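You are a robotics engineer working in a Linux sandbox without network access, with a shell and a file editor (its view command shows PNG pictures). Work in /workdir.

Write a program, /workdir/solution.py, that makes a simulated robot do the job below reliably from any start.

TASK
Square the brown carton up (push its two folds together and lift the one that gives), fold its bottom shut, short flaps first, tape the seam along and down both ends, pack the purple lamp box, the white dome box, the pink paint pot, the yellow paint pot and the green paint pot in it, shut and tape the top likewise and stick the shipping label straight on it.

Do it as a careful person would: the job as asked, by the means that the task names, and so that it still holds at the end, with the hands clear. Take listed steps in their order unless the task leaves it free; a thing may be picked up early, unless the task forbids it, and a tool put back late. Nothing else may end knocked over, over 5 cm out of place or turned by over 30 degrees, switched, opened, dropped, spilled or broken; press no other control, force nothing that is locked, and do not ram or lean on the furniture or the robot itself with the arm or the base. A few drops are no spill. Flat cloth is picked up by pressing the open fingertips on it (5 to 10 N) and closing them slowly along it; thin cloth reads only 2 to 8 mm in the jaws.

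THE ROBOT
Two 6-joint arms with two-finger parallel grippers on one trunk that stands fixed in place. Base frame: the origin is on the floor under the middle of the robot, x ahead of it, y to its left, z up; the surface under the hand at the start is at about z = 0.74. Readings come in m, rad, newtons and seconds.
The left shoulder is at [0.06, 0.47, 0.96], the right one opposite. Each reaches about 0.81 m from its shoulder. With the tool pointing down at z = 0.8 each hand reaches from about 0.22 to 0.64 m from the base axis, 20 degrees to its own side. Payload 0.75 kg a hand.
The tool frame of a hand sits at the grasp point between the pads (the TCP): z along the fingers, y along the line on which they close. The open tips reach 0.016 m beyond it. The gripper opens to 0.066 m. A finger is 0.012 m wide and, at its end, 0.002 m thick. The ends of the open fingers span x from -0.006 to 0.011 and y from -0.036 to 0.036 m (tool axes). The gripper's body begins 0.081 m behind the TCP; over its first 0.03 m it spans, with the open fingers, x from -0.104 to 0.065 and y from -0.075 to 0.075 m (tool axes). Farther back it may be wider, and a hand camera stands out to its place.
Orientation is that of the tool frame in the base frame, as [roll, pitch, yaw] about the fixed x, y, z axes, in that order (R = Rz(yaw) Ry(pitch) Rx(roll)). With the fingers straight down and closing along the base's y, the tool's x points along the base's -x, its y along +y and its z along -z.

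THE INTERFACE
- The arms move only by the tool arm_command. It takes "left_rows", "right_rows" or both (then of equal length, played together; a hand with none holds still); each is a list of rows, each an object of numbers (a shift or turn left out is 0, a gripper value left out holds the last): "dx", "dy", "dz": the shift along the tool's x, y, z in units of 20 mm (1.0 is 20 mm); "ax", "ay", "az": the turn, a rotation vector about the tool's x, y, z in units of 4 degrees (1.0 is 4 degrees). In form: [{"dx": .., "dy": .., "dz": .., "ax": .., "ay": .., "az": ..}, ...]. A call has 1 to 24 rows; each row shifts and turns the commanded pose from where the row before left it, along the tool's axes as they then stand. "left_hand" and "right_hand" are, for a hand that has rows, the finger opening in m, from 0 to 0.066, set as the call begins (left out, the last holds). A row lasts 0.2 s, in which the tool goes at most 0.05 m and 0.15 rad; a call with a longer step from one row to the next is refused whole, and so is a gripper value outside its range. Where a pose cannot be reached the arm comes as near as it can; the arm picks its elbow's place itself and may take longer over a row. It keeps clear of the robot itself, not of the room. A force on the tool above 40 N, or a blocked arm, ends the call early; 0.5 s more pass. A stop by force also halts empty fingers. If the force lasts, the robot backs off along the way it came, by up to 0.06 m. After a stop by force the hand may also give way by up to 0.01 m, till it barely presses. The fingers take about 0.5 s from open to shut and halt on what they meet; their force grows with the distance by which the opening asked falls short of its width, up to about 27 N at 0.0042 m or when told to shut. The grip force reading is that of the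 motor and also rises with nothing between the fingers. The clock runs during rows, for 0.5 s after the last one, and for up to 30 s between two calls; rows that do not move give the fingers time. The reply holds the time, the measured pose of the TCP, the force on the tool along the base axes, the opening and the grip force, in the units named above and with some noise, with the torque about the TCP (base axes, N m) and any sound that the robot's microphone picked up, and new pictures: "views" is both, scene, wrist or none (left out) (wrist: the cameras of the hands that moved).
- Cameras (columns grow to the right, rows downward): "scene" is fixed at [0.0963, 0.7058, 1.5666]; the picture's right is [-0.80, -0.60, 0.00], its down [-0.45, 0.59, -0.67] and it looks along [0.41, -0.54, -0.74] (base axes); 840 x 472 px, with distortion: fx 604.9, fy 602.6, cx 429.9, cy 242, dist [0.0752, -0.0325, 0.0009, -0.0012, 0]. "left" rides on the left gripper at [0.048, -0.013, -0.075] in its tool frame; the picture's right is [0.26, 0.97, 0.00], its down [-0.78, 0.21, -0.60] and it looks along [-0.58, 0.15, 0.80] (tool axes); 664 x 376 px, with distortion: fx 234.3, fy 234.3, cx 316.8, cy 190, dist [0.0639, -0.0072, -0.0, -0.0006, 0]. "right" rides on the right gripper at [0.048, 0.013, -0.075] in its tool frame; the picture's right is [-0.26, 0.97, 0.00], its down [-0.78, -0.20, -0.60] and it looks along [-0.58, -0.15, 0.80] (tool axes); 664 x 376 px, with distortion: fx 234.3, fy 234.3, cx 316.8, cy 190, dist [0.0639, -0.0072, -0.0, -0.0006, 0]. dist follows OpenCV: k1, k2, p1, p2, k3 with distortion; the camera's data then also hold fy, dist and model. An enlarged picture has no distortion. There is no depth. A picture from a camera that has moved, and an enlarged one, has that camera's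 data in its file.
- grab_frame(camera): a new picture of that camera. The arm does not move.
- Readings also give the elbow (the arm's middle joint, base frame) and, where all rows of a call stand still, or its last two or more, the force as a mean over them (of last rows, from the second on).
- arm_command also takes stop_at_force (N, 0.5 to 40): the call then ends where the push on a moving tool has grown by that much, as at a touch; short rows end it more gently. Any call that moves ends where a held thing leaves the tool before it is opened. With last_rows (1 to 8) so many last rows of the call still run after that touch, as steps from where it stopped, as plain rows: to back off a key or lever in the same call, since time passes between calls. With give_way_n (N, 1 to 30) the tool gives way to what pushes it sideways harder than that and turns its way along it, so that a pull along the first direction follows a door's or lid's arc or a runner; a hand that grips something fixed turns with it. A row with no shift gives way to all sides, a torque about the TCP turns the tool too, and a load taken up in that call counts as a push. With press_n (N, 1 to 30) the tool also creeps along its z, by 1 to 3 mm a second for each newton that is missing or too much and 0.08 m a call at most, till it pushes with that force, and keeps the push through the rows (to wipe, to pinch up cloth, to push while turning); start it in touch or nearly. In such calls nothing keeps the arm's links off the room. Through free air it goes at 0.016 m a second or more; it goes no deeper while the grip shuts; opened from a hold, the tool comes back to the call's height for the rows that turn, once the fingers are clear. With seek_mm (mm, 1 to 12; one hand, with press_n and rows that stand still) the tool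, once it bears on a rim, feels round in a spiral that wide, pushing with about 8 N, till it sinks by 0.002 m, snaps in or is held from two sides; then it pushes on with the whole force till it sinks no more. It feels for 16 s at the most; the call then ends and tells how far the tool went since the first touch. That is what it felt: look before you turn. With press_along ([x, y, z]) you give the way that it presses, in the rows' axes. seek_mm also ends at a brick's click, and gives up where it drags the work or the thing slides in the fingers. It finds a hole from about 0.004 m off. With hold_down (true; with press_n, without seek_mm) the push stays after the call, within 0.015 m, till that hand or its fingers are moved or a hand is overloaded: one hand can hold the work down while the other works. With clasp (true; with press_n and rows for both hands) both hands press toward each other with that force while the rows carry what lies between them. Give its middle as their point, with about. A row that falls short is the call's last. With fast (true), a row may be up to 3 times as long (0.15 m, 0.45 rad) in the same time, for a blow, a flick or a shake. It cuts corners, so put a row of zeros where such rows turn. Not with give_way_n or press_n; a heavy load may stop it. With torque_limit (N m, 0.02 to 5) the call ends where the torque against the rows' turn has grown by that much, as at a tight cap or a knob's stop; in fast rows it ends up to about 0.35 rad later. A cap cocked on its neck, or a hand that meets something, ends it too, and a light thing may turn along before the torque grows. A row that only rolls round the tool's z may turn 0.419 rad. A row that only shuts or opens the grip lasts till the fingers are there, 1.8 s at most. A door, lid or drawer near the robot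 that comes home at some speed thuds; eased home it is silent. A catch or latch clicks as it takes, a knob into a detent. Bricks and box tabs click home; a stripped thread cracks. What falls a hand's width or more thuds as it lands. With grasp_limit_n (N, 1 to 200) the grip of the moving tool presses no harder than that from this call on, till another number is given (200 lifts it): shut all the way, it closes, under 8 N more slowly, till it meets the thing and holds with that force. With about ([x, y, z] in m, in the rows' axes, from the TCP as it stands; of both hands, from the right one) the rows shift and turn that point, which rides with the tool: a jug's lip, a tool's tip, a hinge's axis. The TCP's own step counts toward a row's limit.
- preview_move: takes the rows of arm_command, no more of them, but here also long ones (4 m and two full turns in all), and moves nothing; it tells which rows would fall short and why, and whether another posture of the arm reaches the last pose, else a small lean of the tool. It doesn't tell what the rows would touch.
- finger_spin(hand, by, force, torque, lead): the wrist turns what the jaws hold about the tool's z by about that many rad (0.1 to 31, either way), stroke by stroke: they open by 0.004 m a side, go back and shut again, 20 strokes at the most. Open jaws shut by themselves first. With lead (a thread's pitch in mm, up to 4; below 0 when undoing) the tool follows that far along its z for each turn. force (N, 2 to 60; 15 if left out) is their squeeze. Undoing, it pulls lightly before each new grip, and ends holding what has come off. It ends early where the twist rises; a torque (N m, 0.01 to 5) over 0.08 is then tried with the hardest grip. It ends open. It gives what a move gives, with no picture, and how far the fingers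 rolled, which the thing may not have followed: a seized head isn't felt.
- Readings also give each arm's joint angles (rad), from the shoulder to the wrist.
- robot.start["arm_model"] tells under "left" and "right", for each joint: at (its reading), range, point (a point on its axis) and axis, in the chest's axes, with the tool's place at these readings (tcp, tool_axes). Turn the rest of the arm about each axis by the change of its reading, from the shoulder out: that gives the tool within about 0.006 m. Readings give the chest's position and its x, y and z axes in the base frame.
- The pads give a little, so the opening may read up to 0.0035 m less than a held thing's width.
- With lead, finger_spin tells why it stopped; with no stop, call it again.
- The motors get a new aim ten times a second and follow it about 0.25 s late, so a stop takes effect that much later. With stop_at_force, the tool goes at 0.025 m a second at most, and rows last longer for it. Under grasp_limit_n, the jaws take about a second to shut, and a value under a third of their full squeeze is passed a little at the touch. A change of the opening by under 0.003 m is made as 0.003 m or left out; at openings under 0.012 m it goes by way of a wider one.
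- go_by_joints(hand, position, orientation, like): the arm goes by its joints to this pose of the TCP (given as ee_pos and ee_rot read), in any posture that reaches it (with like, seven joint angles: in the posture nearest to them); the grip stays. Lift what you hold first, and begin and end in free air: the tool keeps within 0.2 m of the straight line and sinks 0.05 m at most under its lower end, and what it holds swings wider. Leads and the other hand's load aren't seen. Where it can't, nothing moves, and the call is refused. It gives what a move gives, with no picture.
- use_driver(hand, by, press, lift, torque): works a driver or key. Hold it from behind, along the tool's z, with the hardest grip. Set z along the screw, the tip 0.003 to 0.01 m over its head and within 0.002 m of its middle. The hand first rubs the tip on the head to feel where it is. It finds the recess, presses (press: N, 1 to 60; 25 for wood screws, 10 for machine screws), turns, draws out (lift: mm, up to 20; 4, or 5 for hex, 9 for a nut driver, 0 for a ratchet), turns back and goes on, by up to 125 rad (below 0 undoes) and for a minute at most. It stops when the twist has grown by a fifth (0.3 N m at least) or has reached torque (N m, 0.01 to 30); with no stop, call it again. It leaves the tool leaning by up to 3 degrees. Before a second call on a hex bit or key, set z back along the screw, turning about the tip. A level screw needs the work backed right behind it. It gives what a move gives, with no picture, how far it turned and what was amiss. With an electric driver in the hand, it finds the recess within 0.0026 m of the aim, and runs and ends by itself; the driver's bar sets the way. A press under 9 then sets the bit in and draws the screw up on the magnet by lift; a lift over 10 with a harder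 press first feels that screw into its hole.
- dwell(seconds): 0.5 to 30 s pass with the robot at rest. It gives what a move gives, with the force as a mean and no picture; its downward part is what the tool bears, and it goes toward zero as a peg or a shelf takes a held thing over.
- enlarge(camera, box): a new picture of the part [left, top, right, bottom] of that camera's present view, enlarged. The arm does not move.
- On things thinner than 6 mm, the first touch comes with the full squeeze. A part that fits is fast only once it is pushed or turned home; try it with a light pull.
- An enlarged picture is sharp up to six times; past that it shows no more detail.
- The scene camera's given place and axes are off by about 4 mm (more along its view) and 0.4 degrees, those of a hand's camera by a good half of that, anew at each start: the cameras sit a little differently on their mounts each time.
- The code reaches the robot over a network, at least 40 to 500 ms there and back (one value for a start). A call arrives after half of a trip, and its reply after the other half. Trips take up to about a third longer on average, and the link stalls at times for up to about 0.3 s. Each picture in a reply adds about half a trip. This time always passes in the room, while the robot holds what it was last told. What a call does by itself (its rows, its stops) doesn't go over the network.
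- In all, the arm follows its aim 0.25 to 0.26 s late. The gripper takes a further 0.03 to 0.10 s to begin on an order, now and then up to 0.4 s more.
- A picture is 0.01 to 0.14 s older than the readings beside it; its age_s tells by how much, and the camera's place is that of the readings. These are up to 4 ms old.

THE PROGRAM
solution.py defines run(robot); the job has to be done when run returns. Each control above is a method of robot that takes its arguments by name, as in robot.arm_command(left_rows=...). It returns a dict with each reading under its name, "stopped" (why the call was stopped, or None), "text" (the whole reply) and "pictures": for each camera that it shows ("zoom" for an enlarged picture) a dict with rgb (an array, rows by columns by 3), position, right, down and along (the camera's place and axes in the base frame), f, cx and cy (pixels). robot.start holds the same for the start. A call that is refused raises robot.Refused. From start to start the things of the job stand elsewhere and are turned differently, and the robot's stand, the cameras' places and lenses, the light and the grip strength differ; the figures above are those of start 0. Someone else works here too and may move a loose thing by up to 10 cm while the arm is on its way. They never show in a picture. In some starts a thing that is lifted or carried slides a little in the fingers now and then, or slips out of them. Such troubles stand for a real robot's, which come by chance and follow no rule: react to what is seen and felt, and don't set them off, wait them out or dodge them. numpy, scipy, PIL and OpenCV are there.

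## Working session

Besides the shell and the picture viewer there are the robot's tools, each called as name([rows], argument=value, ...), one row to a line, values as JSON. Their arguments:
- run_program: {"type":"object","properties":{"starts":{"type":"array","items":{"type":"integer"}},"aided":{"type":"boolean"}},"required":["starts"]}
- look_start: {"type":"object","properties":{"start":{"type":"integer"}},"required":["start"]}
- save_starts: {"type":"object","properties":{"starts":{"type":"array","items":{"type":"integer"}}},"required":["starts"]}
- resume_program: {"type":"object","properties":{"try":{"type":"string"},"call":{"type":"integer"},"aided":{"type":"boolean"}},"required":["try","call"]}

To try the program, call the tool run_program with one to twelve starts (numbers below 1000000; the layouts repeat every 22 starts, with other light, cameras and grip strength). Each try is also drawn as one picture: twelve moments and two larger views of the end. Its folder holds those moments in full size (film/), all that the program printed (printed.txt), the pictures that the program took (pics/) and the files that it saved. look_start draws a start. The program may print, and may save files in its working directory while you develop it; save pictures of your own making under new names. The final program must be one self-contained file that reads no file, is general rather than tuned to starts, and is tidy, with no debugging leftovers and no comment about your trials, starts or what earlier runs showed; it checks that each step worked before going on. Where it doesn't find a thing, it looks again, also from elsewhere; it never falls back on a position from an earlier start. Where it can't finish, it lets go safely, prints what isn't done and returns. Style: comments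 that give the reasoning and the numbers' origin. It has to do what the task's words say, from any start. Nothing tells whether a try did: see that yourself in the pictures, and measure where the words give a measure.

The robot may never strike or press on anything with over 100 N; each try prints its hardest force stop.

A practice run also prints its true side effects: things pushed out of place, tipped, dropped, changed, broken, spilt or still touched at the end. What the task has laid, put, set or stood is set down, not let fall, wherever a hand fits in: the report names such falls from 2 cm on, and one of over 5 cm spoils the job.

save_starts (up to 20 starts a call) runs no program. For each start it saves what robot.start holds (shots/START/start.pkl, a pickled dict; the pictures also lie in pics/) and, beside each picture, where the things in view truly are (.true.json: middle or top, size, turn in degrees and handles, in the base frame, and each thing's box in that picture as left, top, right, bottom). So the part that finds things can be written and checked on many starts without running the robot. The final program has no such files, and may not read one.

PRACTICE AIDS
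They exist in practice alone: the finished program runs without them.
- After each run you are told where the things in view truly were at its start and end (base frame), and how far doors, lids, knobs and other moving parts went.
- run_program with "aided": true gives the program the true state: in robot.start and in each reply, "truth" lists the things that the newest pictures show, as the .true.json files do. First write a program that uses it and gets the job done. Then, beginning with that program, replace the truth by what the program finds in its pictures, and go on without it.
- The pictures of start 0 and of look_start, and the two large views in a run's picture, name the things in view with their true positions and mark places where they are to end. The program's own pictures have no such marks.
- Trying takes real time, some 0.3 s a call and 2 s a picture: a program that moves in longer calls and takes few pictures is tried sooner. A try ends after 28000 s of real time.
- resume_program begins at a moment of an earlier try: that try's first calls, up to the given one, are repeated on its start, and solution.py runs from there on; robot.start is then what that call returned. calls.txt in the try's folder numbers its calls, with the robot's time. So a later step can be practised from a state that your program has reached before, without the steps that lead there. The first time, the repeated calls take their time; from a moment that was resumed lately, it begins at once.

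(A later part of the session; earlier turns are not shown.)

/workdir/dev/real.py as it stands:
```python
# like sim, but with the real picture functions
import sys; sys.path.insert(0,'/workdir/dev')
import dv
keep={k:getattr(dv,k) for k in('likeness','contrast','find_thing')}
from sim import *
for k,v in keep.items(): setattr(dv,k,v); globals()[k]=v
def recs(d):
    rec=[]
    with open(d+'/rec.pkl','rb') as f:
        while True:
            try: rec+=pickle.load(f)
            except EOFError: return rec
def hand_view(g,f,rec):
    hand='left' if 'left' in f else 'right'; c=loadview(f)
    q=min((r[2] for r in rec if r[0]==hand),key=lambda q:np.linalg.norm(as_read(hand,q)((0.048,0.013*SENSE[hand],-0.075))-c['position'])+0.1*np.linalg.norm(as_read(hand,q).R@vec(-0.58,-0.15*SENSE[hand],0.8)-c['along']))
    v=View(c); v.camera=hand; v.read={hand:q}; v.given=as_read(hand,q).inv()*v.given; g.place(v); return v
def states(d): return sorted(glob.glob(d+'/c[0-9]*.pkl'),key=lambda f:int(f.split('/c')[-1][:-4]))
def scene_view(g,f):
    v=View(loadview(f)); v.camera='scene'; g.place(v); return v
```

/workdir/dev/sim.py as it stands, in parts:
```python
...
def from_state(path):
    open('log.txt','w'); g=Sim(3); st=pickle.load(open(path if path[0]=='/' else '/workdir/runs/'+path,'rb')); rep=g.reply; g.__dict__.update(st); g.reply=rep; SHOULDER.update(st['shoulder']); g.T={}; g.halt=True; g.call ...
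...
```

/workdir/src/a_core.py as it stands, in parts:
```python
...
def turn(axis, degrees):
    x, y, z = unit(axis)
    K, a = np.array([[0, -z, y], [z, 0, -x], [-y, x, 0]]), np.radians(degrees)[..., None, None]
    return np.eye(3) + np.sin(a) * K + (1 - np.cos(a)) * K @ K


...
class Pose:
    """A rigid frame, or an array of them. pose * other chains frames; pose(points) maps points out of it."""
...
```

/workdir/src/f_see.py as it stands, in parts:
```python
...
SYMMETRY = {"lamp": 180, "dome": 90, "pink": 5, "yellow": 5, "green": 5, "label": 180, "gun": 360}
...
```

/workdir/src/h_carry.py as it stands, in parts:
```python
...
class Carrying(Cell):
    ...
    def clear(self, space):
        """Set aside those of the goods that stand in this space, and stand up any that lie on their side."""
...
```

```bash
cd /workdir && cat src/g_cell.py src/h_carry.py src/p_job.py
```

```text
# ------------------------------------------------------------ the work cell

CAMERA = vec(0.048, 0, -0.075)    # where a hand's camera sits, in the tool's frame

GUN = [block((-153, -22), (-29, -6), (-22, 18)), block((-17, 91), (-28, 46), (-29, 29)),
       block((0, 74), (-45, 63), (-29, 29)), block((-40, 95), (-47, 20), (-29, -25)),
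       block((80, 122), (-56, 20), (-29, 27)), block((116, 152), (-66, -27), (-29, 27))]
ROLLER = vec(0.140, -0.054, 0)    # its radius is 12 mm
PARTS = {name: [Slab(Pose(), np.array(size) / 2000)] for name, size in SIZES.items()}
PARTS["gun"] = GUN
PARTS["feeder"] = [block((-60, 60), (-33, 85), (-75, -1))]       # in the frame of its label
PARTS["notice"] = [block((0, 100), (-215, 215), (0, 300), Pose(R=turn(Y, 15)))]
PARTS.update({pot: [Slab(Pose(R=turn(Z, a)), (0.023, 0.0095, 0.02)) for a in (0, 45, 90, 135)] for pot in POTS})


def placed(pose, slabs):
    return [Slab(pose * slab.pose, slab.half, slab.name) for slab in slabs]


def leanings(most=60, step=10, spin=15):
    """Tool axes that lean up to `most` degrees any way from straight down, at any roll."""
    a, b, roll = grid(np.arange(-most, most + 1, step), np.arange(-most, most + 1, step), np.arange(0, 360, spin))
    near = np.hypot(a, b) <= most
    return from_rotvec(np.radians(np.c_[a, b, 0 * a][near])) @ turn(Z, roll[near]) @ DOWN


def tip_at(point, R):
    return Pose(point - R @ TIP, R)


def touching(point, push, R, opening=0.0):
    """The tool's pose when the foremost corner of its fingertips just touches a face."""
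    corner = 0.0055 * np.abs(R[..., 0] @ push) + (opening / 2 + 0.002) * np.abs(R[..., 1] @ push)
    return tip_at(point - corner[..., None] * push, R)


def lookouts(hand):
    """Postures from which a hand's camera sees its side of the table."""
    side = vec(1, -SENSE[hand], 1)
    return [postures(hand, viewing(hand, p * side, target * side, roll))[0]
            for p, target, roll in (((0.36, 0.36, 1.0), (0.5, 0.38, TABLE), 0), ((0.42, 0.3, 1.02), (0.47, 0.5, TABLE), -70))]


# The fingers take the gun's handle as near the roll as they fit, to keep the lever of its weight short.
GUN_PINCH = vec(-0.033, -0.017, -0.007)
GUN_GRIP = tip_at(GUN_PINCH, DOWN @ turn(Z, 180))


class Cell(Rig):
    """The robot with what it knows of the things round it."""

    def __init__(self, robot):
        super().__init__(robot)
        self.blank()

    def blank(self):
        self.things = {}
        self.packed = {}              # the things in and on the carton, in the frame of its deck
        self.carton = None
        self.room = list(ROOM)
        self.gun_held = GUN_GRIP.inv()
        self.gun_home = None
        self.leeway = 0.0             # how much of the model's margin is given up, once no way is found with it
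        self.glimpses = {}            # where the scene camera last showed each thing
        self.fallen = set()           # things that have slipped out of a hand
        self.taken = None             # the pose of the thing last picked up, and the postures above and on it

    def contents(self):
        return [slab for name, pose in self.packed.items() for slab in placed(self.carton.deck * pose, PARTS[name])]

    def obstacles(self, hand, without=(), other_arm=True):
        slabs = self.room + [slab for name, pose in self.things.items() if name not in without for slab in placed(pose, PARTS[name])]
        if "contents" not in without:
            slabs = slabs + self.contents()
        if self.carton and "carton" not in without:
            slabs = slabs + [slab for slab in self.carton.slabs() if slab.name not in without]
        if other_arm:
            other = self.left if hand == "right" else self.right
            slabs = slabs + self.sweep(other.hand, other.q, max(other.width, 0.02), other.load)
        return slabs

    @staticmethod
    def sweep(hand, q, opening, load=()):
        """The boxes that an arm fills at these postures."""
        shape = Shape.arm(hand, q, opening, load)
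        return [Slab(Pose(p, R), half) for ps, Rs in zip(shape.p, shape.R) for p, R, half in zip(ps, Rs, shape.half)]

    def gaps(self, hand, slabs, opening, load=None, tips=0):
        """A function that tells how near an arm comes to these boxes, or to itself, at postures."""
        fixed, load = Shape.of(slabs), self.arms[hand].load if load is None else load

        def least(q):
            shape = Shape.arm(hand, q, opening, load, tips)
            return np.minimum(shape.gaps(fixed, 0.04) + self.leeway, self_gaps(shape))
        return least

    def go(self, hand, q, opening=None, speed=0.2, spin=38, without=()):
        """Take an arm to a posture by a clear way."""
        arm = self.arms[hand]
        arm.trim = np.zeros(6)
        clear = self.gaps(hand, self.obstacles(hand, without), max(self.opening(hand), opening or 0))

        def gaps(q):
            """The gun has to stay on edge, so tipping it by more than 25 degrees counts as coming close."""
            return np.minimum(clear(q), 0.067 - 0.1 * np.abs(forward(hand, q).R[:, 2, 2])) if arm.carried == "gun" else clear(q)
        for tries_left in (2, 1, 0):
            try:
                return self.travel(hand, route(arm, q, gaps, plain=tries_left == 2), speed=speed, spin=spin, widths={hand: opening})
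            except NoWay:
                log("REFUSED", hand, arm.q, q)
                if not tries_left:
                    raise

    def resting(self, hand):
        """A raised posture in which the arm hides least of the table from the scene camera."""
        eye = self.scene.given.p
        table = np.stack(grid(np.arange(0.28, 0.66, 0.06), np.arange(-0.56, 0.57, 0.07), [TABLE]), -1)
        station = np.stack(grid(np.arange(0.24, 0.61, 0.06), np.arange(-0.18, 0.19, 0.06), [0.8, 1.0]), -1)

        def cost(q):
            slabs = self.sweep(hand, q, OPEN)
            hidden = np.any([slab.crossed(eye, np.r_[table, station], 0.01) for slab in slabs], axis=0)
            return hidden.sum() - 8 * q[0] - 5 * q[1] + 1000 * (min(slab.distance(eye[None])[0] for slab in slabs) < 0.12)
        return min((vec(waist, lean, 1.5 - lean, 0, 1.4, 0) for waist in np.arange(-1.4, 0.3, 0.2) for lean in (-0.3, -0.55, -0.8)), key=cost)

    def park(self, hand, opening=None):
        if np.abs(self.arms[hand].q - self.rests[hand]).max() > 0.2:
            self.go(hand, self.rests[hand], opening)

    def look_from(self, hand, q):
        return self.view(hand, self.move(**{hand: q}, speed=0.2, hold=1, views="wrist")["pictures"][hand])

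    def table_views(self):
        return [self.look("scene", block((220, 750), sorted((k * -40, k * 680)), (740, 800)).corners()) for k in (1, -1)]

    def survey(self):
        """Calibrate the arms on the flat carton and find everything on the table."""
        self.rests = {hand: self.resting(hand) for hand in HANDS}
        for hand in HANDS:
            self.jump(hand, self.arms[hand].q - [0, 0.02, 0, 0, 0, 0])
        for _ in range(3):
            self.move(self.rests["left"], self.rests["right"], speed=0.2)
            whole = self.look("scene")
            place = find_flat_carton(whole)
            if place is None:
                self.rests = {hand: q - [0.3, 0, 0, 0, 0, 0] for hand, q in self.rests.items()}
                continue
            middle = vec(*place[:2], TABLE + 0.01)
            views = [self.look("scene", Slab(Pose(middle), (0.2, 0.27, 0)).corners())]
            sides = [whole] + self.table_views()
            for hand in HANDS:
                views += [self.look_from(hand, q) for q in calibration_postures(self.arms[hand], middle)]
                sides += [self.look_from(hand, q) for q in lookouts(hand)]
                self.move(**{hand: self.rests[hand]}, speed=0.2)
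            reads = {hand: arm.q - arm.offset for hand, arm in self.arms.items()}
            calibration = Calibration(self, views, place)
            shares = calibration.fit((45, 30, 18, 10, 5, 3))
            calibration.views = views = views + sides
            calibration.use(calibration.x)
            found = {name: find_thing(name, views[::-1]) for name in OUTLINES}
            for name in (*POTS, "dome", "label"):
                if found[name]:
                    fits = [(view, *fit_thing(view, [likeness(view, name)], name, found[name].p)) for view in views
                            if view.inside(view.project(found[name].p), 10).all()]
                    top = Z * OUTLINES[name][0, 2]
                    calibration.tie(found[name].p[2] + top[2], [(view, pose.p + top) for view, fit, pose in fits if fit > 0.78])
            log("ties", [len(seen) for _, seen in calibration.sightings], calibration.disagreement().std(), np.round(shares, 2))
            calibration.fit((3, 3))
            log("ties", calibration.disagreement().std(), np.round(calibration.x * calibration.SPREAD, 4))
            self.carton = calibration.use(calibration.x)
            for hand, arm in self.arms.items():
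                arm.q = reads[hand] + arm.offset
            self.views = views
            # All views agree on the carton unless it was moved meanwhile.
            if shares.min() > 0.25:
                break
        else:
            raise Trouble("the flat carton was not found")
        self.things = {"notice": notice for notice in [find_notice(sides)] if notice}
        for name in OUTLINES:
            self.things[name] = find_thing(name, sides) or find_thing(name, views) or self.search(name)
        self.things["feeder"] = self.things["label"]
        self.bound_table()
        self.paint_out(whole)

    def paint_out(self, view):
        """Keep a view of the room without the flat carton, to know what else in it is brown."""
        outline = self.carton.middle(block((-220, 220), (0, 10), (-150, 150)).corners())
        view.rgb = cv2.fillConvexPoly(view.rgb.copy(), cv2.convexHull(view.project(outline).astype(np.int32)), (99, 99, 99))
        self.backdrop = view

    def bound_table(self):
        """The table reaches at least as far toward the robot as the things that stand on it."""
        feet = [slab for name in (*ITEMS, "feeder") for slab in placed(self.things[name], PARTS[name])]
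        self.edge = min([slab.corners()[:, 0].min() for slab in feet] + [slab.corners()[:, 0].min() + 0.015 for slab in self.carton.slabs()])

    def see_carton(self):
        """Measure the carton anew, with the angles of its long upper flaps once it stands."""
        view = self.look("scene", Slab(Pose(self.carton.middle.p), (0.26, 0.32, 0.14)).corners())
        arms = [slab for hand in HANDS for slab in self.sweep(hand, self.joints(hand), self.opening(hand), self.arms[hand].load)]
        things = [slab for name, pose in self.things.items() if name != "notice" for slab in placed(pose, PARTS[name])]
        silhouette = Silhouette(view, self.carton.middle.p, self.backdrop, arms + self.contents(), things)
        fits = [fit_carton(self.carton, silhouette)]
        # A good fit leaves 1 to 4 % in dispute.
        if silhouette.disagreement(fits[0]) > 0.055:
            fits += [fit_carton(guess, silhouette) for guess in seek_carton(self.carton, silhouette)]
        carton = min(fits, key=lambda fit: silhouette.disagreement(fit) + 0.02 * (fit is not fits[0]))
        if FLAT != carton.opened < 4.5:
            carton = fit_carton(Carton(carton.pose), silhouette)
        self.saw(view, silhouette, carton)
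        if silhouette.disagreement(carton) > 0.1:
            raise Trouble("the carton is not as it should be")
        self.carton = carton

    def confirm_carton(self):
        """Make sure, just before touching it, that the carton is still where the hands were sent."""
        expected = self.carton
        self.see_carton()
        distance, angle = expected.middle.gap(self.carton.middle)
        if distance > 0.008 or angle > 3:
            raise Trouble("the carton was moved")
        self.carton = expected

    def search(self, name, last=None):
        """Look for a thing from everywhere."""
        for hand in HANDS:
            self.park(hand)
        found = find_thing(name, self.table_views(), last)
        for hand in HANDS[::-1] if last and last.p[1] < 0 else HANDS:
            for q in lookouts(hand):
                if not found:
                    self.go(hand, q)
                    found = find_thing(name, [self.look(hand)], last, may_lie=bool(last))
            self.park(hand)
        if not found:
            raise Trouble(f"the {name} was not found")
        return found

    def see_thing(self, name, hand, in_jaws=False):
        """Measure a thing anew with the camera of the hand that is taking it. Returns its shift."""
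        last = self.things[name]
        seen = find_thing(name, [self.look(hand)], last, may_lie=not in_jaws)
        self.saw_thing(name, seen)
        if not seen and in_jaws:      # the fingers may hide it
            return Pose()
        self.things[name] = seen or self.search(name, last)
        distance, angle = last.gap(self.things[name])
        if not seen or distance > 0.01 or angle > 8:
            raise Trouble(f"the {name} was moved")
        return seen * last.inv()

    def look_round(self):
        """With the hands out of the way, see where the carton and the loose things are by now."""
        for hand in HANDS:
            self.park(hand)
        self.see_carton()
        views = self.table_views()
        for name in OUTLINES:
            if name in self.things and not tipped(self.things[name]):
                last = self.things[name]
                seen = find_thing(name, views, last)
                self.saw_round(name, seen)
                # What this camera has shown before is no news; a hand's camera may have seen better since.
                if seen and min(pose.gap(seen)[0] for pose in (last, self.glimpses.get(name, last))) > 0.007:
                    self.things[name] = seen
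                self.glimpses[name] = seen or last
        self.things["feeder"] = self.things.get("label", self.things["feeder"])

    def settle(self, hand):
        """Take out what the joints still lack of their aim."""
        arm = self.arms[hand]
        for _ in range(3):
            if self.at(hand).gap(arm.aim)[0] < 0.0015:
                break
            arm.trim = np.clip(arm.trim + 0.9 * (arm.q - self.joints(hand)), -0.03, 0.03)
            self.play({hand: [arm.q] * 2})

    def bears(self, hand):
        """The torque from outside on each joint, told by how far it is held off its aim."""
        return (self.joints(hand) - self.arms[hand].q) / GIVE


# ------------------------------------------------------- moving the goods

WORK_SPACE = [block((200, 640), (-220, 250), (740, 800))]
# For each of the goods its place on the carton's floor and where it comes down (mm, along and across
# the seam), and its turn. They keep to the middle, since the short flaps swing far down while they are creased.
SLOTS = {"lamp": ((-35, -32), (-31, -20), 90), "dome": ((19, -59), (25, -47), 0), "pink": ((-23, 62), (-23, 53), 0),
< truncated lines 291-303 >
...= np.array(SIZES[name][1:]) / 1000
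        spins = Pose(R=turn(Z, np.arange(0, 360, SYMMETRY[name])))
        which, spin = grid(np.arange(len(goals.p)), np.arange(len(spins.p)))
        picks, places, found = self.things[name] * spins, goals[which] * spins[spin], []
        aside = 0 if way_down is None else way_down - places.p
        for hand in HANDS:
            arm, others = self.arms[hand], self.obstacles(hand, [name, "contents"], other_arm=False)
            fingers, body = (self.gaps(hand, others, width + 0.006, tips=tips) for tips in (0, len(FINGER)))
            # What is packed already just slides aside, so the fingers may brush it.
            goods = self.gaps(hand, self.room + self.contents(), width + 0.006)
            for lean, play in zip(*grid(leans, [0.02, 0.01])):
                # Leaning fingers reach a little past the middle, so that their pads bear on a round thing too.
                R, opening = turn(Y, lean) @ DOWN, min(width + play, OPEN)
                grip = tip_at(vec(0.005 * R[0, 2], 0, height / 2 - GRIP_DEPTH), R)
                take, put, empty = picks * grip, places * grip, self.gaps(hand, others, opening, tips=1)
                try:
                    _, pick, one = best_track(arm, stack([take.shifted(Z * 0.06), take]), lambda q, k: crowding(empty(q), 0.001, 0.012),
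                                              2 * np.abs(take.R[:, 2, 1]))
                    _, place, two = best_track(arm, stack([put.shifted(aside + Z * up) for up in (self.headroom(), 0.04, 0)] + [put]),
                                               lambda q, k: crowding(fingers(q), -0.005, 0.004) / 3 + crowding(body(q), 0.002, 0.016)
                                               + crowding(goods(q), -0.014, 0.004), np.asarray(price)[which], near=pick[1])
                    found.append((one + two + (lean / 30) ** 2 - 200 * play, hand, opening, grip, pick, place))
                    log("  carry", name, hand, lean, round(one, 2), round(two, 2))
                except Trouble:
                    pass
        if not found:
            raise NoRoom(f"neither hand can move the {name}")
        return min(found, key=lambda f: f[0])[1:]

    def headroom(self):
        return 0.14 if self.carton.stands else 0.06

    def has(self, hand, name):
        """Whether the jaws stand at this thing's width. The pads give by up to 3.5 mm, and the gun may lever them apart."""
        return -0.006 < self.opening(hand) - WIDTHS[name] < (0.016 if name == "gun" else 0.004)

    def holds(self, hand, name):
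        if not self.has(hand, name):
            raise Trouble(f"the {name} is not in the {hand} hand as it should be")

    def pick_up(self, hand, name, opening, grip, track):
        arm = self.arms[hand]
        self.go(hand, track[0], opening)
        take = self.see_thing(name, hand) * forward(hand, track[1])
        self.move(**{hand: take}, speed=0.08)
        self.settle(hand)
        self.grip(hand, 0.0)
        self.held(hand, name, "gripped")
        self.holds(hand, name)
        if not tipped(self.things[name]):
            self.see_thing(name, hand, in_jaws=True)
        self.taken = self.things.pop(name), arm.solve(take.shifted(Z * 0.06)), arm.q
        arm.carried, arm.load, arm.weight = name, placed(grip.inv(), PARTS[name]), (0.6, TIP)
        self.move(**{hand: take.shifted(Z * 0.06)}, speed=0.1)
        self.held(hand, name, "lifted")
        self.holds(hand, name)

    def set_down(self, hand, place, above, on, aside=np.zeros(3)):
        """Bring what the hand carries to its place; it comes down `aside` of that, and slides into it."""
        arm, goal = self.arms[hand], forward(hand, on)
        name = arm.carried
        self.go(hand, above)
        self.held(hand, name, "over")
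        self.holds(hand, name)
        self.move(**{hand: goal.shifted(aside + Z * 0.045)}, speed=0.1)
        self.settle(hand)
        self.move(**{hand: [goal.shifted(aside + Z * 0.007), goal.shifted(Z * 0.004), goal]}, speed=0.04)
        # The joints' friction leaves the hand a little short.
        self.move(**{hand: goal.shifted(np.clip(goal.p - self.at(hand).p, -0.005, 0.005))}, speed=0.03)
        self.held(hand, name, "placed")
        self.holds(hand, name)
        self.things[name] = place
        arm.unload()
        self.grip(hand, WIDTHS[name] + 0.007)
        self.move(**{hand: [goal.shifted(Z * 0.05), forward(hand, above)]}, speed=0.1)

    def carry(self, name, goals, price, leans, way_down=None):
        """Move a thing to the best of these poses. Tells which hand did it."""
        hand, opening, grip, pick, place = self.plan_carry(name, goals, price, way_down, leans)
        self.park(OTHER[hand])
        self.pick_up(hand, name, opening, grip, pick)
        beside, on = forward(hand, place[-2]), forward(hand, place[-1])
        self.set_down(hand, on * grip.inv(), place[0], place[-1], beside.p - on.p)
        return hand

    def clear(self, space):
        """Set aside those of the goods that stand in this space, and stand up any that lie on their side."""
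        space = Shape.of([slab for slab in space if slab.corners()[:, 2].min() < TABLE + 0.06])

        def room(name, poses, others):
            parts = Shape.of(PARTS[name])
            return Shape(poses[:, None](parts.p), poses.R[:, None] @ parts.R, parts.half).gaps(others, 0.06)
        for name in sorted(set(ITEMS) - set(self.packed), key=lambda name: -abs(self.things[name].p[1])):
            here = self.things[name]
            if room(name, here[None], space)[0] > 0.012 and not tipped(here):
                continue
            x, y, yaw = grid(np.arange(self.edge + 0.03, 0.62, 0.015), np.arange(0.2, 0.56, 0.015) * np.sign(here.p[1]),
                             np.arange(0, SYMMETRY[name], 30))
            spots = Pose(np.c_[x, y, 0 * x + TABLE + HEIGHTS[name]], turn(Z, yaw))
            half = np.abs(spots.R[:, 0]) @ SIZES[name] / 2000
            price = (crowding(room(name, spots, space), 0.015, 0.03) + 4 * np.linalg.norm(spots.p - here.p, axis=1)
                     + crowding(room(name, spots, Shape.of(self.obstacles("left", (name, "carton"), other_arm=False)[1:])), 0.015, 0.055) / 3
                     + np.where(x - half > self.edge, 0, np.inf))
            best = np.argsort(price)[:40:4]
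            log("clear", name, here.p, spots.p[best[0]], price[best[0]])
            # A pot that lies is taken with the fingers leaning one way and set down with them leaning the other.
            self.carry(name, spots[best], price[best], np.outer([-1, 1], [30, 45, 60]).ravel() if tipped(here) else (-20, 0, 20))

    def pack(self, name):
        if name in self.packed:       # it slipped out of the hand over the carton
            return
        slot, way_down, yaw = SLOTS[name]
        # If the hand cannot get as far as the slot, the thing stays nearer to where it comes down.
        deck, points = self.carton.deck, np.c_[np.linspace(slot, way_down, 3) / 1000, [FLOOR + HEIGHTS[name]] * 3]
        hand = self.carry(name, deck * Pose(points, turn(Z, yaw)), (0, 3, 6), range(-45, 46, 5), deck(points[-1]))
        self.packed[name] = deck.inv() * self.things.pop(name)
        self.see_goods(hand)

    def see_goods(self, hand):
        """Look straight down into the carton, past the open fingers, and measure what is in it."""
        deck = self.carton.deck
        height, roll = grid([0.2, 0.23], np.arange(0, 360, 15))
        poses = deck * Pose(np.outer(height, Z), turn(Z, roll) @ DOWN @ turn(Y, 14)) * Pose(-CAMERA)
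        gaps = self.gaps(hand, self.obstacles(hand), OPEN)
        self.go(hand, best_track(self.arms[hand], poses[:, None], lambda q, k: crowding(gaps(q)), near=self.arms[hand].q)[1][0], OPEN)
        view = self.look(hand)
        for name, pose in self.packed.items():
            seen = find_thing(name, [view], deck * pose)
            if seen and seen.gap(deck * pose)[0] < 0.03:
                self.packed[name] = deck.inv() * seen
            self.saw_packed(name, seen)

    def outer_edge(self, name):
        """How far from the middle a packed thing reaches along the seam."""
        pose, size = self.packed[name], np.array(SIZES[name]) / 1000
        return abs(pose.p[0]) + (size[0] if name in POTS else np.abs(pose.R[0]) @ size) / 2

    def jut(self, name):
        """How far a packed thing stands in the arc that a short flap's edge sweeps. It may stand on a bottom flap."""
        drop = HALF_SHORT_WALL - DECK - FLOOR - BOARD - SIZES[name][2] / 1000
        return self.outer_edge(name) - LONG / 2 + np.sqrt(FLAP ** 2 - drop ** 2)

    def tuck(self, name):
        """Rake a packed thing toward the middle with the shut fingers."""
        (x, y, _), deck, way = self.packed[name].p, self.carton.deck, self.jut(name) + 0.003
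        out, rim = np.sign(x) * deck.R[:, 0], deck((np.sign(x) * self.outer_edge(name), y, FLOOR + SIZES[name][2] / 1000))
        R, tips = deck.R @ leanings(50, 5), np.concatenate([block(x, (-thick, thick), z).corners() for x, thick, z in FINGER[:3]])
        tips = (tips - TIP) @ np.swapaxes(R, 1, 2) - Z * GRIP_DEPTH
        touch = tip_at(rim - Z * GRIP_DEPTH - np.outer(np.where(tips[..., 2] < 0.002, tips @ out, 0).min(1), out), R)
        steps = stack([touch.shifted(out * off + Z * up) for off, up in ((0, 0.1), (0.009, 0.03), (0.009, 0), (-way, 0))])
        found = []
        for hand in HANDS:
            gaps = self.gaps(hand, self.room + self.carton.slabs(), 0.0)
            with suppress(Trouble):
                found.append((*best_track(self.arms[hand], steps, lambda q, k: crowding(gaps(q), 0.0, 0.012), 10 * (1 + R[:, 2, 2]))[:0:-1], hand))
        if not found:
            raise NoRoom(f"the {name} cannot be reached in the carton")
        cost, track, hand = min(found, key=lambda f: f[0])
        log("tuck", name, way, hand, cost)
        poses = [forward(hand, q) for q in track]
        self.park(OTHER[hand])
        self.go(hand, track[0], 0.0)
        for pose, speed in zip(poses[1:], (0.1, 0.04, 0.02)):
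            self.move(**{hand: pose}, speed=speed)
            self.settle(hand)
        self.move(**{hand: [poses[3].shifted(out * 0.005), poses[1], poses[0]]}, speed=0.08)
        self.packed[name] = self.packed[name].shifted(-np.sign(x) * way * X)

    def make_way(self):
        """See that the goods leave the short flaps room, by a little more than a measurement errs."""
        for _ in range(5):
            self.see_goods("left")
            name = max(self.packed, key=self.jut)
            if self.jut(name) < -0.0015:
                return
            self.tuck(name)
            self.look_round()


# ------------------------------------------------------------------ the job

TRIES = 7


class Job(Labelling):

    def withdraw(self):
        """Let go of everything safely and bring the hands clear."""
        for hand in HANDS:
            arm = self.arms[hand]
            if arm.carried and not self.has(hand, arm.carried):
                # It has slipped out, and is to be looked for below the hand.
                self.fallen.add(arm.carried)
                below = self.taken[0].shifted((arm.aim.p - forward(hand, self.taken[2]).p) * [1, 1, 0])
                inside = self.carton.deck.inv() * below
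                if self.carton.shut and self.carton.end_up > 0 and arm.carried in ITEMS and (np.abs(inside.p[:2]) < (LONG / 2, WIDE / 2)).all():
                    self.packed[arm.carried] = inside.shifted(2 * BOARD * Z)
                else:
                    self.things[arm.carried] = below
                arm.unload()
            if np.abs(arm.q - self.rests[hand]).max() > 0.2 and not arm.carried:
                arm.unload()
                self.grip(hand, min(self.opening(hand) + 0.012, OPEN))
                self.back_off(hand)
        for hand in HANDS:
            if self.arms[hand].carried:
                self.back_off(hand)
                self.park(OTHER[hand])
                if self.arms[hand].carried == "gun":
                    self.put_gun_back()
                else:
                    self.set_down(hand, *self.taken)

    def back_off(self, hand):
        """Draw a hand back along its fingers or upward, whichever has more room."""
        arm, here = self.arms[hand], self.at(hand)
        outward = np.array([unit(Z * up - here.R[:, 2] * (1 - up)) for up in ((1,) if arm.carried else (0, 0.3, 0.6, 1))])
        gaps = self.gaps(hand, self.obstacles(hand), self.opening(hand))
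        try:
            track = best_track(arm, stack([here.shifted(outward * way) for way in (0.02, 0.06)]),
                               lambda q, k: 4 - 100 * gaps(q), near=50 * arm.q)[1]
            self.move(**{hand: forward(hand, track[-1])}, speed=0.06)
        except Trouble:
            pass

    def attempt(self, step, *arguments):
        """Do a step from a fresh look at the table; if it goes wrong, let go and begin it again."""
        self.leeway = 0.0
        for tries in range(TRIES):
            try:
                if tries:
                    self.withdraw()
                self.look_round()
                self.save(f"{step.__name__}{''.join(map(str, arguments))}_{self.carton.end_up * self.carton.stands}_{tries}")
                if step != self.square:
                    self.clear(WORK_SPACE)
                return step(*arguments)
            except Trouble as trouble:
                print(f"Trouble: {trouble}.")
                self.trouble(trouble)
                if isinstance(trouble, NoRoom):
                    self.leeway = min(self.leeway + 0.004, 0.012)
        raise Trouble("the step failed each time")

    def steps(self):
        """What is to be done, in order: its words, its method and that method's arguments."""
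        def shutting(end):
            return [(f"fold the short {end} flaps", self.fold_short_flaps), (f"fold the long {end} flaps", self.fold_long_flaps),
                    (f"tape the {end}", self.tape)]
        return [("square the carton", self.square), ("stand it bottom up", self.stand_up, -1), *shutting("bottom"),
                ("lay it on its side", self.lay_down), ("stand it upright", self.stand_up, 1), ("spread its long flaps", self.splay),
                *[(f"pack the {name} {'box' if name in ('lamp', 'dome') else 'pot'}", self.pack, name) for name in ITEMS],
                ("move the goods clear of the flaps", self.make_way), *shutting("top"), ("stick the label on", self.label)]


def run(robot):
    job = Job(robot)
    steps = job.steps()
    try:
        job.survey()
        while steps:
            job.attempt(*steps[0][1:])
            steps.pop(0)
        print("The carton is packed, taped and labelled.")
    except Trouble as trouble:
        print(f"Stopped, as {trouble}. Not done: {', '.join(step[0] for step in steps)}.")
        with suppress(Trouble):
            job.withdraw()
            for hand in HANDS:
                job.park(hand)
```

```bash
cd /workdir && sed -i '/^def tip_at(p,R,tip/d' dev/dv.py && python dev/dups.py; sed -n 1,26p src/h_carry.py; cat src/e_plan.py
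```

```text
{} {'__init__': ['Rig', 'Cell']}
attr/method clash ['place']
unused []
dev clash []


# ------------------------------------------------------- moving the goods

WORK_SPACE = [block((200, 640), (-220, 250), (740, 800))]
# For each of the goods its place on the carton's floor and where it comes down (mm, along and across
# the seam), and its turn. They keep to the middle, since the short flaps swing far down while they are creased.
SLOTS = {"lamp": ((-35, -32), (-31, -20), 90), "dome": ((19, -59), (25, -47), 0), "pink": ((-23, 62), (-23, 53), 0),
         "yellow": ((15, -9), (22, 1), 0), "green": ((23, 38), (31, 46), 0)}
FLOOR = 2 * BOARD - 2 * DECK      # the inside of the bottom, from the deck
WIDTHS = {"gun": 0.023, **{name: SIZES[name][1] / 1000 for name in ITEMS}}
GRIP_DEPTH = 0.013                # the fingertips go this far below a thing's top; higher up the fingers are thick


class Carrying(Cell):

    def plan_carry(self, name, goals, price, way_down, leans):
        """The best hand, opening and grip to move a thing to one of these poses, and the tracks at both ends.

        With way_down it comes down at that point, and slides on from there."""
        width, height = np.array(SIZES[name][1:]) / 1000
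        spins = Pose(R=turn(Z, np.arange(0, 360, SYMMETRY[name])))
        which, spin = grid(np.arange(len(goals.p)), np.arange(len(spins.p)))
        picks, places, found = self.things[name] * spins, goals[which] * spins[spin], []
        aside = 0 if way_down is None else way_down - places.p
        for hand in HANDS:


# --------------------------------------------------------------- clearance
# The robot keeps clear of nothing in the room, so every motion is first tried on a model in which
# the arms and the things are sets of boxes.

def block(x, y, z, pose=Pose(), name=""):
    """A box from its ranges, in mm, along the axes of a frame."""
    ranges = np.array([x, y, z]) / 1000
    return Slab(pose * Pose(ranges.mean(1)), (ranges[:, 1] - ranges[:, 0]) / 2, name)


# Measured on pictures of the arms. The links are numbered as links() returns them.
BODY = [(0, block((-35, 35), (-50, 50), (0, 300))), (0, block((-25, 90), (-50, 50), (265, 335))),
        (1, block((-28, 28), (-50, 50), (-30, 60))), (1, block((-22, 22), (-24, 24), (60, 200))),
        (2, block((-30, 30), (-42, 42), (-110, 25))),
        (3, block((-42, 42), (-42, 42), (-232, -145))), (3, block((-38, 27), (-38, 38), (-145, -100))),
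        (3, block((-19, 21), (-77, 77), (-105, -72))),           # the fingers' rail
        (3, block((-112, -60), (-27, 27), (-142, -93))), (3, block((-62, -35), (-18, 18), (-150, -110))),
        (3, block((20, 63), (-26, 26), (-95, -68)))]             # the two cameras and their stalk
# A finger in slices from its tip back: the range along the tool's x, the thickness, the range along z.
FINGER = [((-2, 11), 3, (11, 16)), ((-4, 12), 6, (3, 11)), ((-8, 15), 10, (-7, 3)), ((-12, 18), 14, (-18, -7)),
          ((-16, 21), 19, (-30, -18)), ((-21, 25), 25, (-45, -30)), ((-27, 29), 33, (-72, -45))]
ROOM = [block((190, 1200), (-900, 900), (600, 740), name="table"),
        block((-300, 195), (-700, 700), (600, 832), name="platform")]


class Shape:
    """Boxes through the moments of a motion: centres and axes by moment and box, and half sizes."""

    def __init__(self, p, R, half):
        self.p, self.R, self.half = p, R, half

    @staticmethod
    def of(*moments):
        return Shape(np.array([[s.pose.p for s in slabs] for slabs in moments]),
                     np.array([[s.pose.R for s in slabs] for slabs in moments]),
                     np.array([s.half for s in moments[0]]))

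    @staticmethod
    def arm(hand, q, opening, load=(), tips=0):
        """An arm with what it carries, less the first `tips` slices of its fingers."""
        parts = BODY + [(3, slab) for slab in load]
        for x, thick, z in FINGER[tips:]:
            parts += [(3, block(x, sorted((k * opening * 500, k * (opening * 500 + thick))), z)) for k in (-1, 1)]
        origins, axes = links(hand, np.atleast_2d(q))
        link, local = [i for i, _ in parts], Shape.of([slab for _, slab in parts])
        axes = axes[:, link]
        return Shape(origins[:, link] + (axes @ local.p[0, :, :, None])[..., 0], axes @ local.R, local.half)

    def only(self, boxes):
        return Shape(self.p[:, boxes], self.R[:, boxes], self.half[boxes])

    def during(self, moments):
        return Shape(self.p[moments], self.R[moments], self.half) if len(self.p) > 1 else self

    def gaps(self, other, most=0.05):
        """For each moment the least gap to another shape: below zero where they overlap."""
        count, batch = max(len(self.p), len(other.p)), 1 + 100000 // (len(self.half) * len(other.half))
        if count > batch:             # in batches, to spare memory
            return np.concatenate([self.during(slice(i, i + batch)).gaps(other.during(slice(i, i + batch)), most)
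                                   for i in range(0, count, batch)])
        pa, Ra, pb, Rb = (np.broadcast_to(v, (count,) + v.shape[1:]) for v in (self.p, self.R, other.p, other.R))
        # Only pairs whose one box comes near the ball round the other are worked out in full.
        local = pa[:, None] @ Rb - (pb[:, :, None] @ Rb)
        outside = np.maximum(np.abs(local) - other.half[:, None], 0)
        k, j, i = np.nonzero((outside * outside).sum(-1) < (most + np.linalg.norm(self.half, axis=1)) ** 2)
        a, b = self.half[i], other.half[j]
        M = np.swapaxes(Ra[k, i], 1, 2) @ Rb[k, j]
        t = ((pb[k, j] - pa[k, i])[:, None] @ Ra[k, i])[:, 0]
        A, u, v = np.abs(M), [1, 2, 0], [2, 0, 1]
        # Two boxes are apart by the widest gap along a face's normal or across two edges.
        faces = np.maximum(np.abs(t) - a - (A @ b[..., None])[..., 0],
                           np.abs(t[:, None] @ M)[:, 0] - b - (a[:, None] @ A)[:, 0])
        edges = (np.abs(t[:, v, None] * M[:, u] - t[:, u, None] * M[:, v])
                 - a[:, u, None] * A[:, v] - a[:, v, None] * A[:, u]
                 - b[:, None, u] * A[:, :, v] - b[:, None, v] * A[:, :, u] - 1e-5) / np.sqrt(np.maximum(1 - M * M, 1e-9))
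        least = np.full(count, most)
        np.minimum.at(least, k, np.maximum(faces.max(1), edges.max((1, 2))))
        return least


def self_gaps(shape):
    """Gaps between a hand (past its wrist) and its own upper arm."""
    return shape.only(slice(7, None)).gaps(shape.only(slice(0, 3)))


def between(a, b, step=0.04):
    """Joint angles from a to b, close enough that no part of the arm moves more than about 2 cm."""
    count = int(np.abs((b - a) * [1, 1, 0.8, 0.45, 0.45, 0.3]).max() / step) + 2
    return np.linspace(a, b, count)


def strain(arm, q):
    """A cost for postures near the joints' stops, near full stretch or with the wrist straight."""
    read = q - arm.offset
    room = np.min([(read - JOINT_MIN).min(-1), (JOINT_MAX - read).min(-1),
                   0.5 * (read[..., 2] - 0.25), np.abs(read[..., 4]) + 0.05], axis=0)
    return np.where(room > 0.1, 3 * np.maximum(1 - room / 0.45, 0) ** 2, np.inf)


def crowding(gap, least=0.004, ample=0.022):
    """A cost for coming close to things."""
    return np.where(gap > least, 8 * np.maximum(1 - (gap - least) / (ample - least), 0) ** 2, np.inf)


def all_tracks(arm, poses, cost, price=0.0, near=None):
    """For each run of poses (by candidate and step) its joint track and its cost.

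    cost(q, step) prices postures; a run costs its own price and that of its dearest step."""
    q = inverse(arm.hand, poses.p, poses.R)
    count, q = q.shape[1], q.reshape(-1, *q.shape[2:])
    total = strain(arm, q).max(1) + np.resize(price, len(q))
    total[np.abs(np.diff(q, axis=1)).max((1, 2), initial=0) > 0.9] = np.inf
    if near is not None:
        total += 0.1 * np.nan_to_num(np.linalg.norm(q[:, 0] - near, axis=1))
    crowded = np.zeros(len(q))
    for step in range(q.shape[1]):
        alive = np.nonzero(np.isfinite(total + crowded))[0]
        if len(alive):
            crowded[alive] = np.maximum(crowded[alive], cost(q[alive, step], step))
    # Each run was tried with the wrist bent either way.
    better = np.argmin((total + crowded).reshape(2, count), 0) * count + np.arange(count)
    return q[better], (total + crowded)[better]


def best_track(arm, poses, cost, price=0.0, near=None):
    """The index, joint track and cost of the cheapest of these runs."""
    tracks, costs = all_tracks(arm, poses, cost, price, near)
    best = np.argmin(costs)
    if not np.isfinite(costs[best]):
        raise NoRoom(f"the {arm.hand} hand finds no room")
    return best, tracks[best], costs[best]


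def best_chain(arm, stages, keep=2500):
    """The cheapest smooth track that takes one of the poses of each stage, and its dearest step.

    A stage is an array of poses, their prices and a function that prices postures."""
    layers = []
    for poses, price, cost in stages:
        q = inverse(arm.hand, poses.p, poses.R).reshape(-1, 6)
        own = strain(arm, q) + np.resize(price, len(q))
        alive = np.isfinite(own)
        q, own = q[alive], own[alive] + (cost(q[alive]) if alive.any() else 0)
        kept = np.argsort(own)[:min(keep, np.isfinite(own).sum())]
        if len(kept) == 0:
            raise NoRoom(f"the {arm.hand} hand finds no room")
        q, own, total, source = q[kept], own[kept], own[kept], None
        if layers:
            leap = cdist(q, layers[-1][0], "sqeuclidean")
            ways = layers[-1][2] + np.where((leap < 0.8) & (np.outer(q[:, 4], layers[-1][0][:, 4]) > 0), 6 * leap, np.inf)
            total, source = own + ways.min(1), ways.argmin(1)
        layers.append((q, own, total, source))
    best, track, dearest = np.argmin(layers[-1][2]), [], 0
    if not np.isfinite(layers[-1][2][best]):
        raise NoRoom(f"the {arm.hand} hand finds no smooth way")
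    for q, own, _, source in layers[::-1]:
        track.insert(0, q[best])
        dearest, best = max(dearest, own[best]), None if source is None else source[best]
    return np.array(track), dearest


RANDOM = np.random.default_rng(0)


def route(arm, goal, gaps, plain=True):
    """Joint angles to go by on a clear way to the goal; gaps(q) tells the clearance of postures."""
    start = arm.q
    ends, bends = gaps(np.array([start, goal])), np.sign([arm.bend(start), arm.bend(goal)])

    def completed(stops):
        """Where the wrist has to pass straight, it does so in a leg of its own."""
        way = []
        for a, b in zip([start] + stops, stops + [goal]):
            if arm.bend(a) * arm.bend(b) < 0:
                straight = a + (b - a) * arm.bend(a) / (a[4] - b[4])
                way += [straight + np.eye(6)[4] * 0.25 * np.sign(arm.bend(end)) for end in (a, b)]
            way.append(b)
        return way

    def shortfall(way):
        """How far the way comes within 25 mm of things; near its ends it may be as close as they are."""
        q = np.concatenate([between(a, b) for a, b in zip([start] + way, way)])
        far, clear = [np.abs(q - end).max(1) for end in (start, goal)], gaps(q)
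        wanted, least = (np.minimum(most, np.min([gap - 0.002 + slope * d for gap, d in zip(ends, far)], axis=0))
                         for most, slope in ((0.025, 0.06), (0.008, 0.01)))
        return np.max(wanted - clear) + 0.015 * np.any(clear < least - 0.001)

    def usable(q):
        return arm.slack(q) > 0.1 and (bends * arm.bend(q)).max() > 0.3

    def above(q):
        """No further stop, or one straight above this end of the way."""
        raised = [nearest_posture(arm.hand, forward(arm.hand, q).shifted(Z * up), q) for up in (0.05, 0.1, 0.16)]
        return [[]] + [[up] for up in raised if up is not None and usable(up) and np.abs(up - q).max() < 0.9]

    def detours(spread):
        for shares in [[0.5], [0.15, 0.85]] * 50:
            head, tail = stops[RANDOM.integers(len(stops))]
            a, b = (head or [start])[0], (tail or [goal])[0]
            # Ways round things mostly lead over them, with the upper arm leaning back.
            shift = (RANDOM.normal(size=6) * [0.6, 0.5, 0.6, 0.8, 0.8, 0.5] - [0, 0.5, 0.3, 0, 0, 0]) * spread
            vias = [a + (b - a) * t + shift + RANDOM.normal(size=6) * 0.25 * spread for t in shares]
            if all(map(usable, vias)) and gaps(np.array(vias)).min() > 0.03:
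                yield head + vias + tail

    best, stops = (np.inf, None), [(head, tail) for head in above(start) for tail in above(goal)]
    for spread in (0, 0.1, 0.25, 0.4, 0.6, 0.8, 1.0, 0.5, 0.7)[not plain:]:
        if best[0] <= 0 or (best[0] < 0.008 and spread > 0.5):
            break
        ways = map(completed, detours(spread) if spread else [head + tail for head, tail in stops])
        for way in sorted(ways, key=lambda way: np.linalg.norm(np.diff([start] + way, axis=0), axis=1).sum())[:25]:
            best = min(best, (shortfall(way), way), key=lambda tried: tried[0])
            if best[0] <= 0:
                break
    if best[0] > 0.015:
        raise NoRoom(f"no clear way was found for the {arm.hand} arm")
    log("route", round(best[0], 3), len(best[1])) if best[0] > 0.004 else None
    return best[1]
```

```bash
cd /workdir/dev && cat > t_x.py <<'E'
from real import *
import dv,itertools
g=from_state('092_start20/c122.pkl'); dv.find_thing=lambda *a,**k:None
print({k:np.round(v.p,3) for k,v in g.things.items()}, SYMMETRY)
for p,yaw in [((0.6367,0.2997),34),((0.6367,0.2997),214),((0.55,0.28),34),((0.55,0.28),124),((0.55,0.28),214),((0.55,0.28),304)]:
  g=from_state('092_start20/c122.pkl')
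  g.things['pink']=Pose((*p,0.763),turn(Z,yaw)@turn(Y,90))
  try:
    g.clear(WORK_SPACE); print(p,yaw,'ok',g.things['pink'].p,g.things['pink'].R[:,2])
  except Trouble as e: print(p,yaw,e)
E
time python t_x.py; sed -n 1,140p ../src/f_see.py
```

```text
{'notice': array([ 0.835, -0.   ,  0.74 ]), 'lamp': array([ 0.446, -0.381,  0.756]), 'dome': array([ 0.387, -0.298,  0.76 ]), 'yellow': array([0.469, 0.418, 0.76 ]), 'green': array([0.497, 0.59 , 0.76 ]), 'label': array([0.716, 0.388, 0.815]), 'gun': array([ 0.612, -0.215,  0.769]), 'feeder': array([0.716, 0.388, 0.815]), 'pink': array([0.631, 0.302, 0.76 ])} {'lamp': 180, 'dome': 90, 'pink': 5, 'yellow': 5, 'green': 5, 'label': 180, 'gun': 360}
(0.6367, 0.2997) 34 neither hand can move the pink
(0.6367, 0.2997) 214 ok [0.602 0.305 0.76 ] [-0.  0.  1.]
(0.55, 0.28) 34 neither hand can move the pink
(0.55, 0.28) 124 ok [0.557 0.305 0.76 ] [0. 0. 1.]
(0.55, 0.28) 214 ok [0.557 0.305 0.76 ] [-0.  0.  1.]
(0.55, 0.28) 304 neither hand can move the pink


# ---------------------------------------------------------- finding things
# A thing is known by the colour and the outline of its top. Sizes (mm) are measured on pictures.

SIZES = {"lamp": (105, 36, 32), "dome": (52, 52, 40), "pink": (46, 46, 40), "yellow": (46, 46, 40),
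         "green": (46, 46, 40), "label": (76, 114, 0)}
POTS = ("pink", "yellow", "green")
ITEMS = ("lamp", "dome", *POTS)
HEIGHTS = {"gun": 0.029, "label": 0.075, **{name: SIZES[name][2] / 2000 for name in ITEMS}}
SYMMETRY = {"lamp": 180, "dome": 90, "pink": 5, "yellow": 5, "green": 5, "label": 180, "gun": 360}
# Hue (degrees), how far it may be off, and the least saturation. The other things are white.
COLOURS = {"pink": (-23, 14, 0.3), "yellow": (48, 9, 0.42), "green": (136, 25, 0.24), "lamp": (270, 22, 0.16), "gun": (2, 9, 0.25)}


def rectangle(x, y, top, drop):
    """An outline as rows of point, outward direction and the depth of the side below it."""
    rows = []
    for out in (X, Y, -X, -Y):
        along = np.cross(Z, out)
        half = vec(np.ptp(x), np.ptp(y), 0) / 2000
        length = abs(along @ half) - 0.004
        for t in np.linspace(-length, length, int(length / 0.004) + 3):
            rows.append(np.r_[vec(np.mean(x), np.mean(y), top) / 1000 + out * half + along * t, out, drop / 1000])
    return np.array(rows)


def circle(x, y, top, radius, angles=np.arange(0, 360, 15)):
    out = turn(Z, angles) @ X
    return np.c_[(vec(x, y, top) + out * radius) / 1000, out, np.zeros(len(out))]


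OUTLINES = {name: rectangle((-a / 2, a / 2), (-b / 2, b / 2), c / 2, c) for name, (a, b, c) in SIZES.items()}
OUTLINES.update({pot: circle(0, 0, 20, 16.5) for pot in POTS})
OUTLINES["gun"] = np.r_[rectangle((-153, -23.5), (-28.5, -6), 16, 42), circle(35, 9.3, 26, 35.5)]
ANCHORS = {"gun": vec(-0.088, -0.017, 0)}        # the gun's coloured patch is its handle


def likeness(view, name):
    """A picture that steps up by about 1 from the surroundings to a thing's colour."""
    rgb = cv2.GaussianBlur(view.rgb.astype(np.float32) / 255, (0, 0), 0.7)
    if name not in COLOURS:
        return np.log(np.maximum(rgb.min(2), 0.2)) / 0.4
    hue, spread, least = COLOURS[name]
    h, s, v = cv2.split(cv2.cvtColor(rgb, cv2.COLOR_RGB2HSV))
    near = (spread - np.abs((h - hue + 180) % 360 - 180)) / 4
    return 1.5 * np.clip(np.min([near + 0.5, (s - least) / 0.16 + 0.5, (v - 0.18) / 0.1], axis=0), 0, 1)


def patches(view, name, image, height):
    """The middles of the patches in a picture that could be this thing, with its middle at that height."""
    top, found = height + OUTLINES[name][0, 2], []
    area = 0.003 if name == "gun" else np.prod(np.ptp(OUTLINES[name][:, :2], axis=0))
    for level in [0.7] if name in COLOURS else np.log([0.8, 0.62, 0.48]) / 0.4:
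        mask = cv2.morphologyEx((image > level).astype(np.uint8), cv2.MORPH_OPEN, np.ones((2, 2)))
        for contour in cv2.findContours(mask, cv2.RETR_EXTERNAL, cv2.CHAIN_APPROX_SIMPLE)[0]:
            hull = cv2.convexHull(contour)[:, 0]
            if len(hull) > 3 and (view.rays(hull)[:, 2] < -0.1).all():
                (x, y), sides, _ = cv2.minAreaRect(view.at_height(hull, top)[:, :2].astype(np.float32))
                if (0.3 < np.prod(sides) / area < (8 if name in POTS else 4) and 0.19 < x < 0.8 and abs(y) < 0.8
                        and all(np.hypot(x - p[0], y - p[1]) > 0.01 for p in found)):
                    found.append(vec(x, y, height))
    return found


def contrast(view, images, outline, poses, width):
    """For each pose, how much of the outline has a likeness just within it and not just without."""
    points, out = poses[:, None](outline[:, :3]), apply(poses.R[:, None], outline[:, 3:6])
    # A side that faces the camera may have the colour too, so there the thing ends at the side's foot.
    faced = ((view.pose.p - points) * out).sum(-1) > 0
    inner, outer = (view.project(p.reshape(-1, 3)) for p in (
        points - out * width, points + out * width - Z * (faced * outline[:, 6])[..., None]))
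    steps = np.max([view.sample(image, inner) - view.sample(image, outer) for image in images], axis=0).reshape(faced.shape)
    # A fifth of the outline may be off the picture at no loss.
    return np.nansum(np.tanh(steps), axis=1) / np.maximum(np.isfinite(steps).sum(1), 0.8 * len(outline))


def fit_thing(view, images, name, middle):
    """The pose near this middle at which the thing's outline fits best, and how well (0 to 1)."""
    outline, anchor = OUTLINES[name], ANCHORS.get(name, np.zeros(3))
    pixel = np.linalg.norm(middle - view.pose.p) / view.focal[0]
    yaw, yaws = 0.0, np.arange(0, SYMMETRY[name], 6.0) if name not in POTS else np.zeros(1)
    for step in (0.005, 0.002, 0.001, 0.0005):
        dx, dy, turns = grid(np.arange(-3, 4) * step, np.arange(-3, 4) * step, yaw + yaws)
        poses = Pose(middle + np.c_[dx, dy, 0 * dx], turn(Z, turns))
        best = contrast(view, images, outline, poses * Pose(-anchor), max(step, pixel)).argmax()
        middle, yaw, yaws = poses.p[best], turns[best], np.arange(-3, 4) * step * 300 * (len(yaws) > 1)
    if name == "label":
        yaw = yaw % 180 - 180         # its free end, along its -y, is the one toward the robot
    pose = Pose(middle, turn(Z, yaw)) * Pose(-anchor)
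    return contrast(view, images, outline, pose[None], max(0.002, 1.5 * pixel))[0], pose


def find_thing(name, views, last=None, may_lie=False):
    """The thing's pose from the view that shows it best, or None. It is likelier to be near its last pose."""
    best, height = (0.5, None), last.p[2] if last and not tipped(last) else TABLE + HEIGHTS[name]
    for view in views:
        image = likeness(view, name)
        fits = [fit_thing(view, [image], name, middle) for middle in patches(view, name, image, height)]
        if last:
            fits.append(fit_thing(view, [image], name, last(ANCHORS.get(name, np.zeros(3)))))
        if last and name in COLOURS and max(fit for fit, _ in fits) < 0.75:
            # Glare bleaches a glossy top, so where the thing was, white may stand in for its colour.
            fit, pose = fit_thing(view, [image, likeness(view, "white")], name, last(ANCHORS.get(name, np.zeros(3))))
            fits.append((fit - 0.15, pose))
        for fit, pose in fits:
            best = max(best, (fit - (last.gap(pose)[0] if last else 0), pose), key=lambda found: found[0])
    # From near by, the top of a pot that stands fits by 0.9.
    lying = may_lie and name in POTS and best[0] < 0.7 and find_tipped_pot(name, views, last)
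    if lying:
        return lying
    if last and best[1]:
        alike = best[1] * Pose(R=turn(Z, np.arange(0, 360, SYMMETRY[name])))
        return alike[np.argmax(alike.R[:, :, 0] @ last.R[:, 0])]
    return best[1]


def pot_surface():
    """Points 4 mm apart all over a pot, the outward direction at each, and which may be coloured and which black."""
    rows = [circle(0, 0, z, 22.5, np.arange(0, 360, 10)) for z in range(-18, 19, 4)]
    for end, radius in zip(*grid([-1, 1], range(2, 23, 4))):
        rows.append(circle(0, 0, 20 * end, radius, np.linspace(0, 360, int(1.6 * radius), endpoint=False)))
        rows[-1][:, 3:6] = Z * end
    points, out = np.concatenate(rows)[:, :3], np.concatenate(rows)[:, 3:6]
    # The lid is black but for a disc on its top, and so is a label on part of the side.
    coloured = (points[:, 2] < 0.009) | (np.hypot(*points.T[:2]) < 0.0165)
    return points, out, coloured, ~coloured | (out[:, 2] == 0)


def tipped(pose):
    return pose.R[2, 2] < 0.7


def find_tipped_pot(name, views, last):
    """The pose of a pot that lies on its side not far from its last place, or None if it does not."""
    points, out, coloured, black = pot_surface()
    images = [likeness(view, name) for view in views]
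    spots = [(spot, view, image) for view, image in zip(views, images) for spot in patches(view, name, image, TABLE + 0.005)]
    if not spots:
        return None
real	0m17.160s
user	0m15.313s
sys	0m2.048s
```

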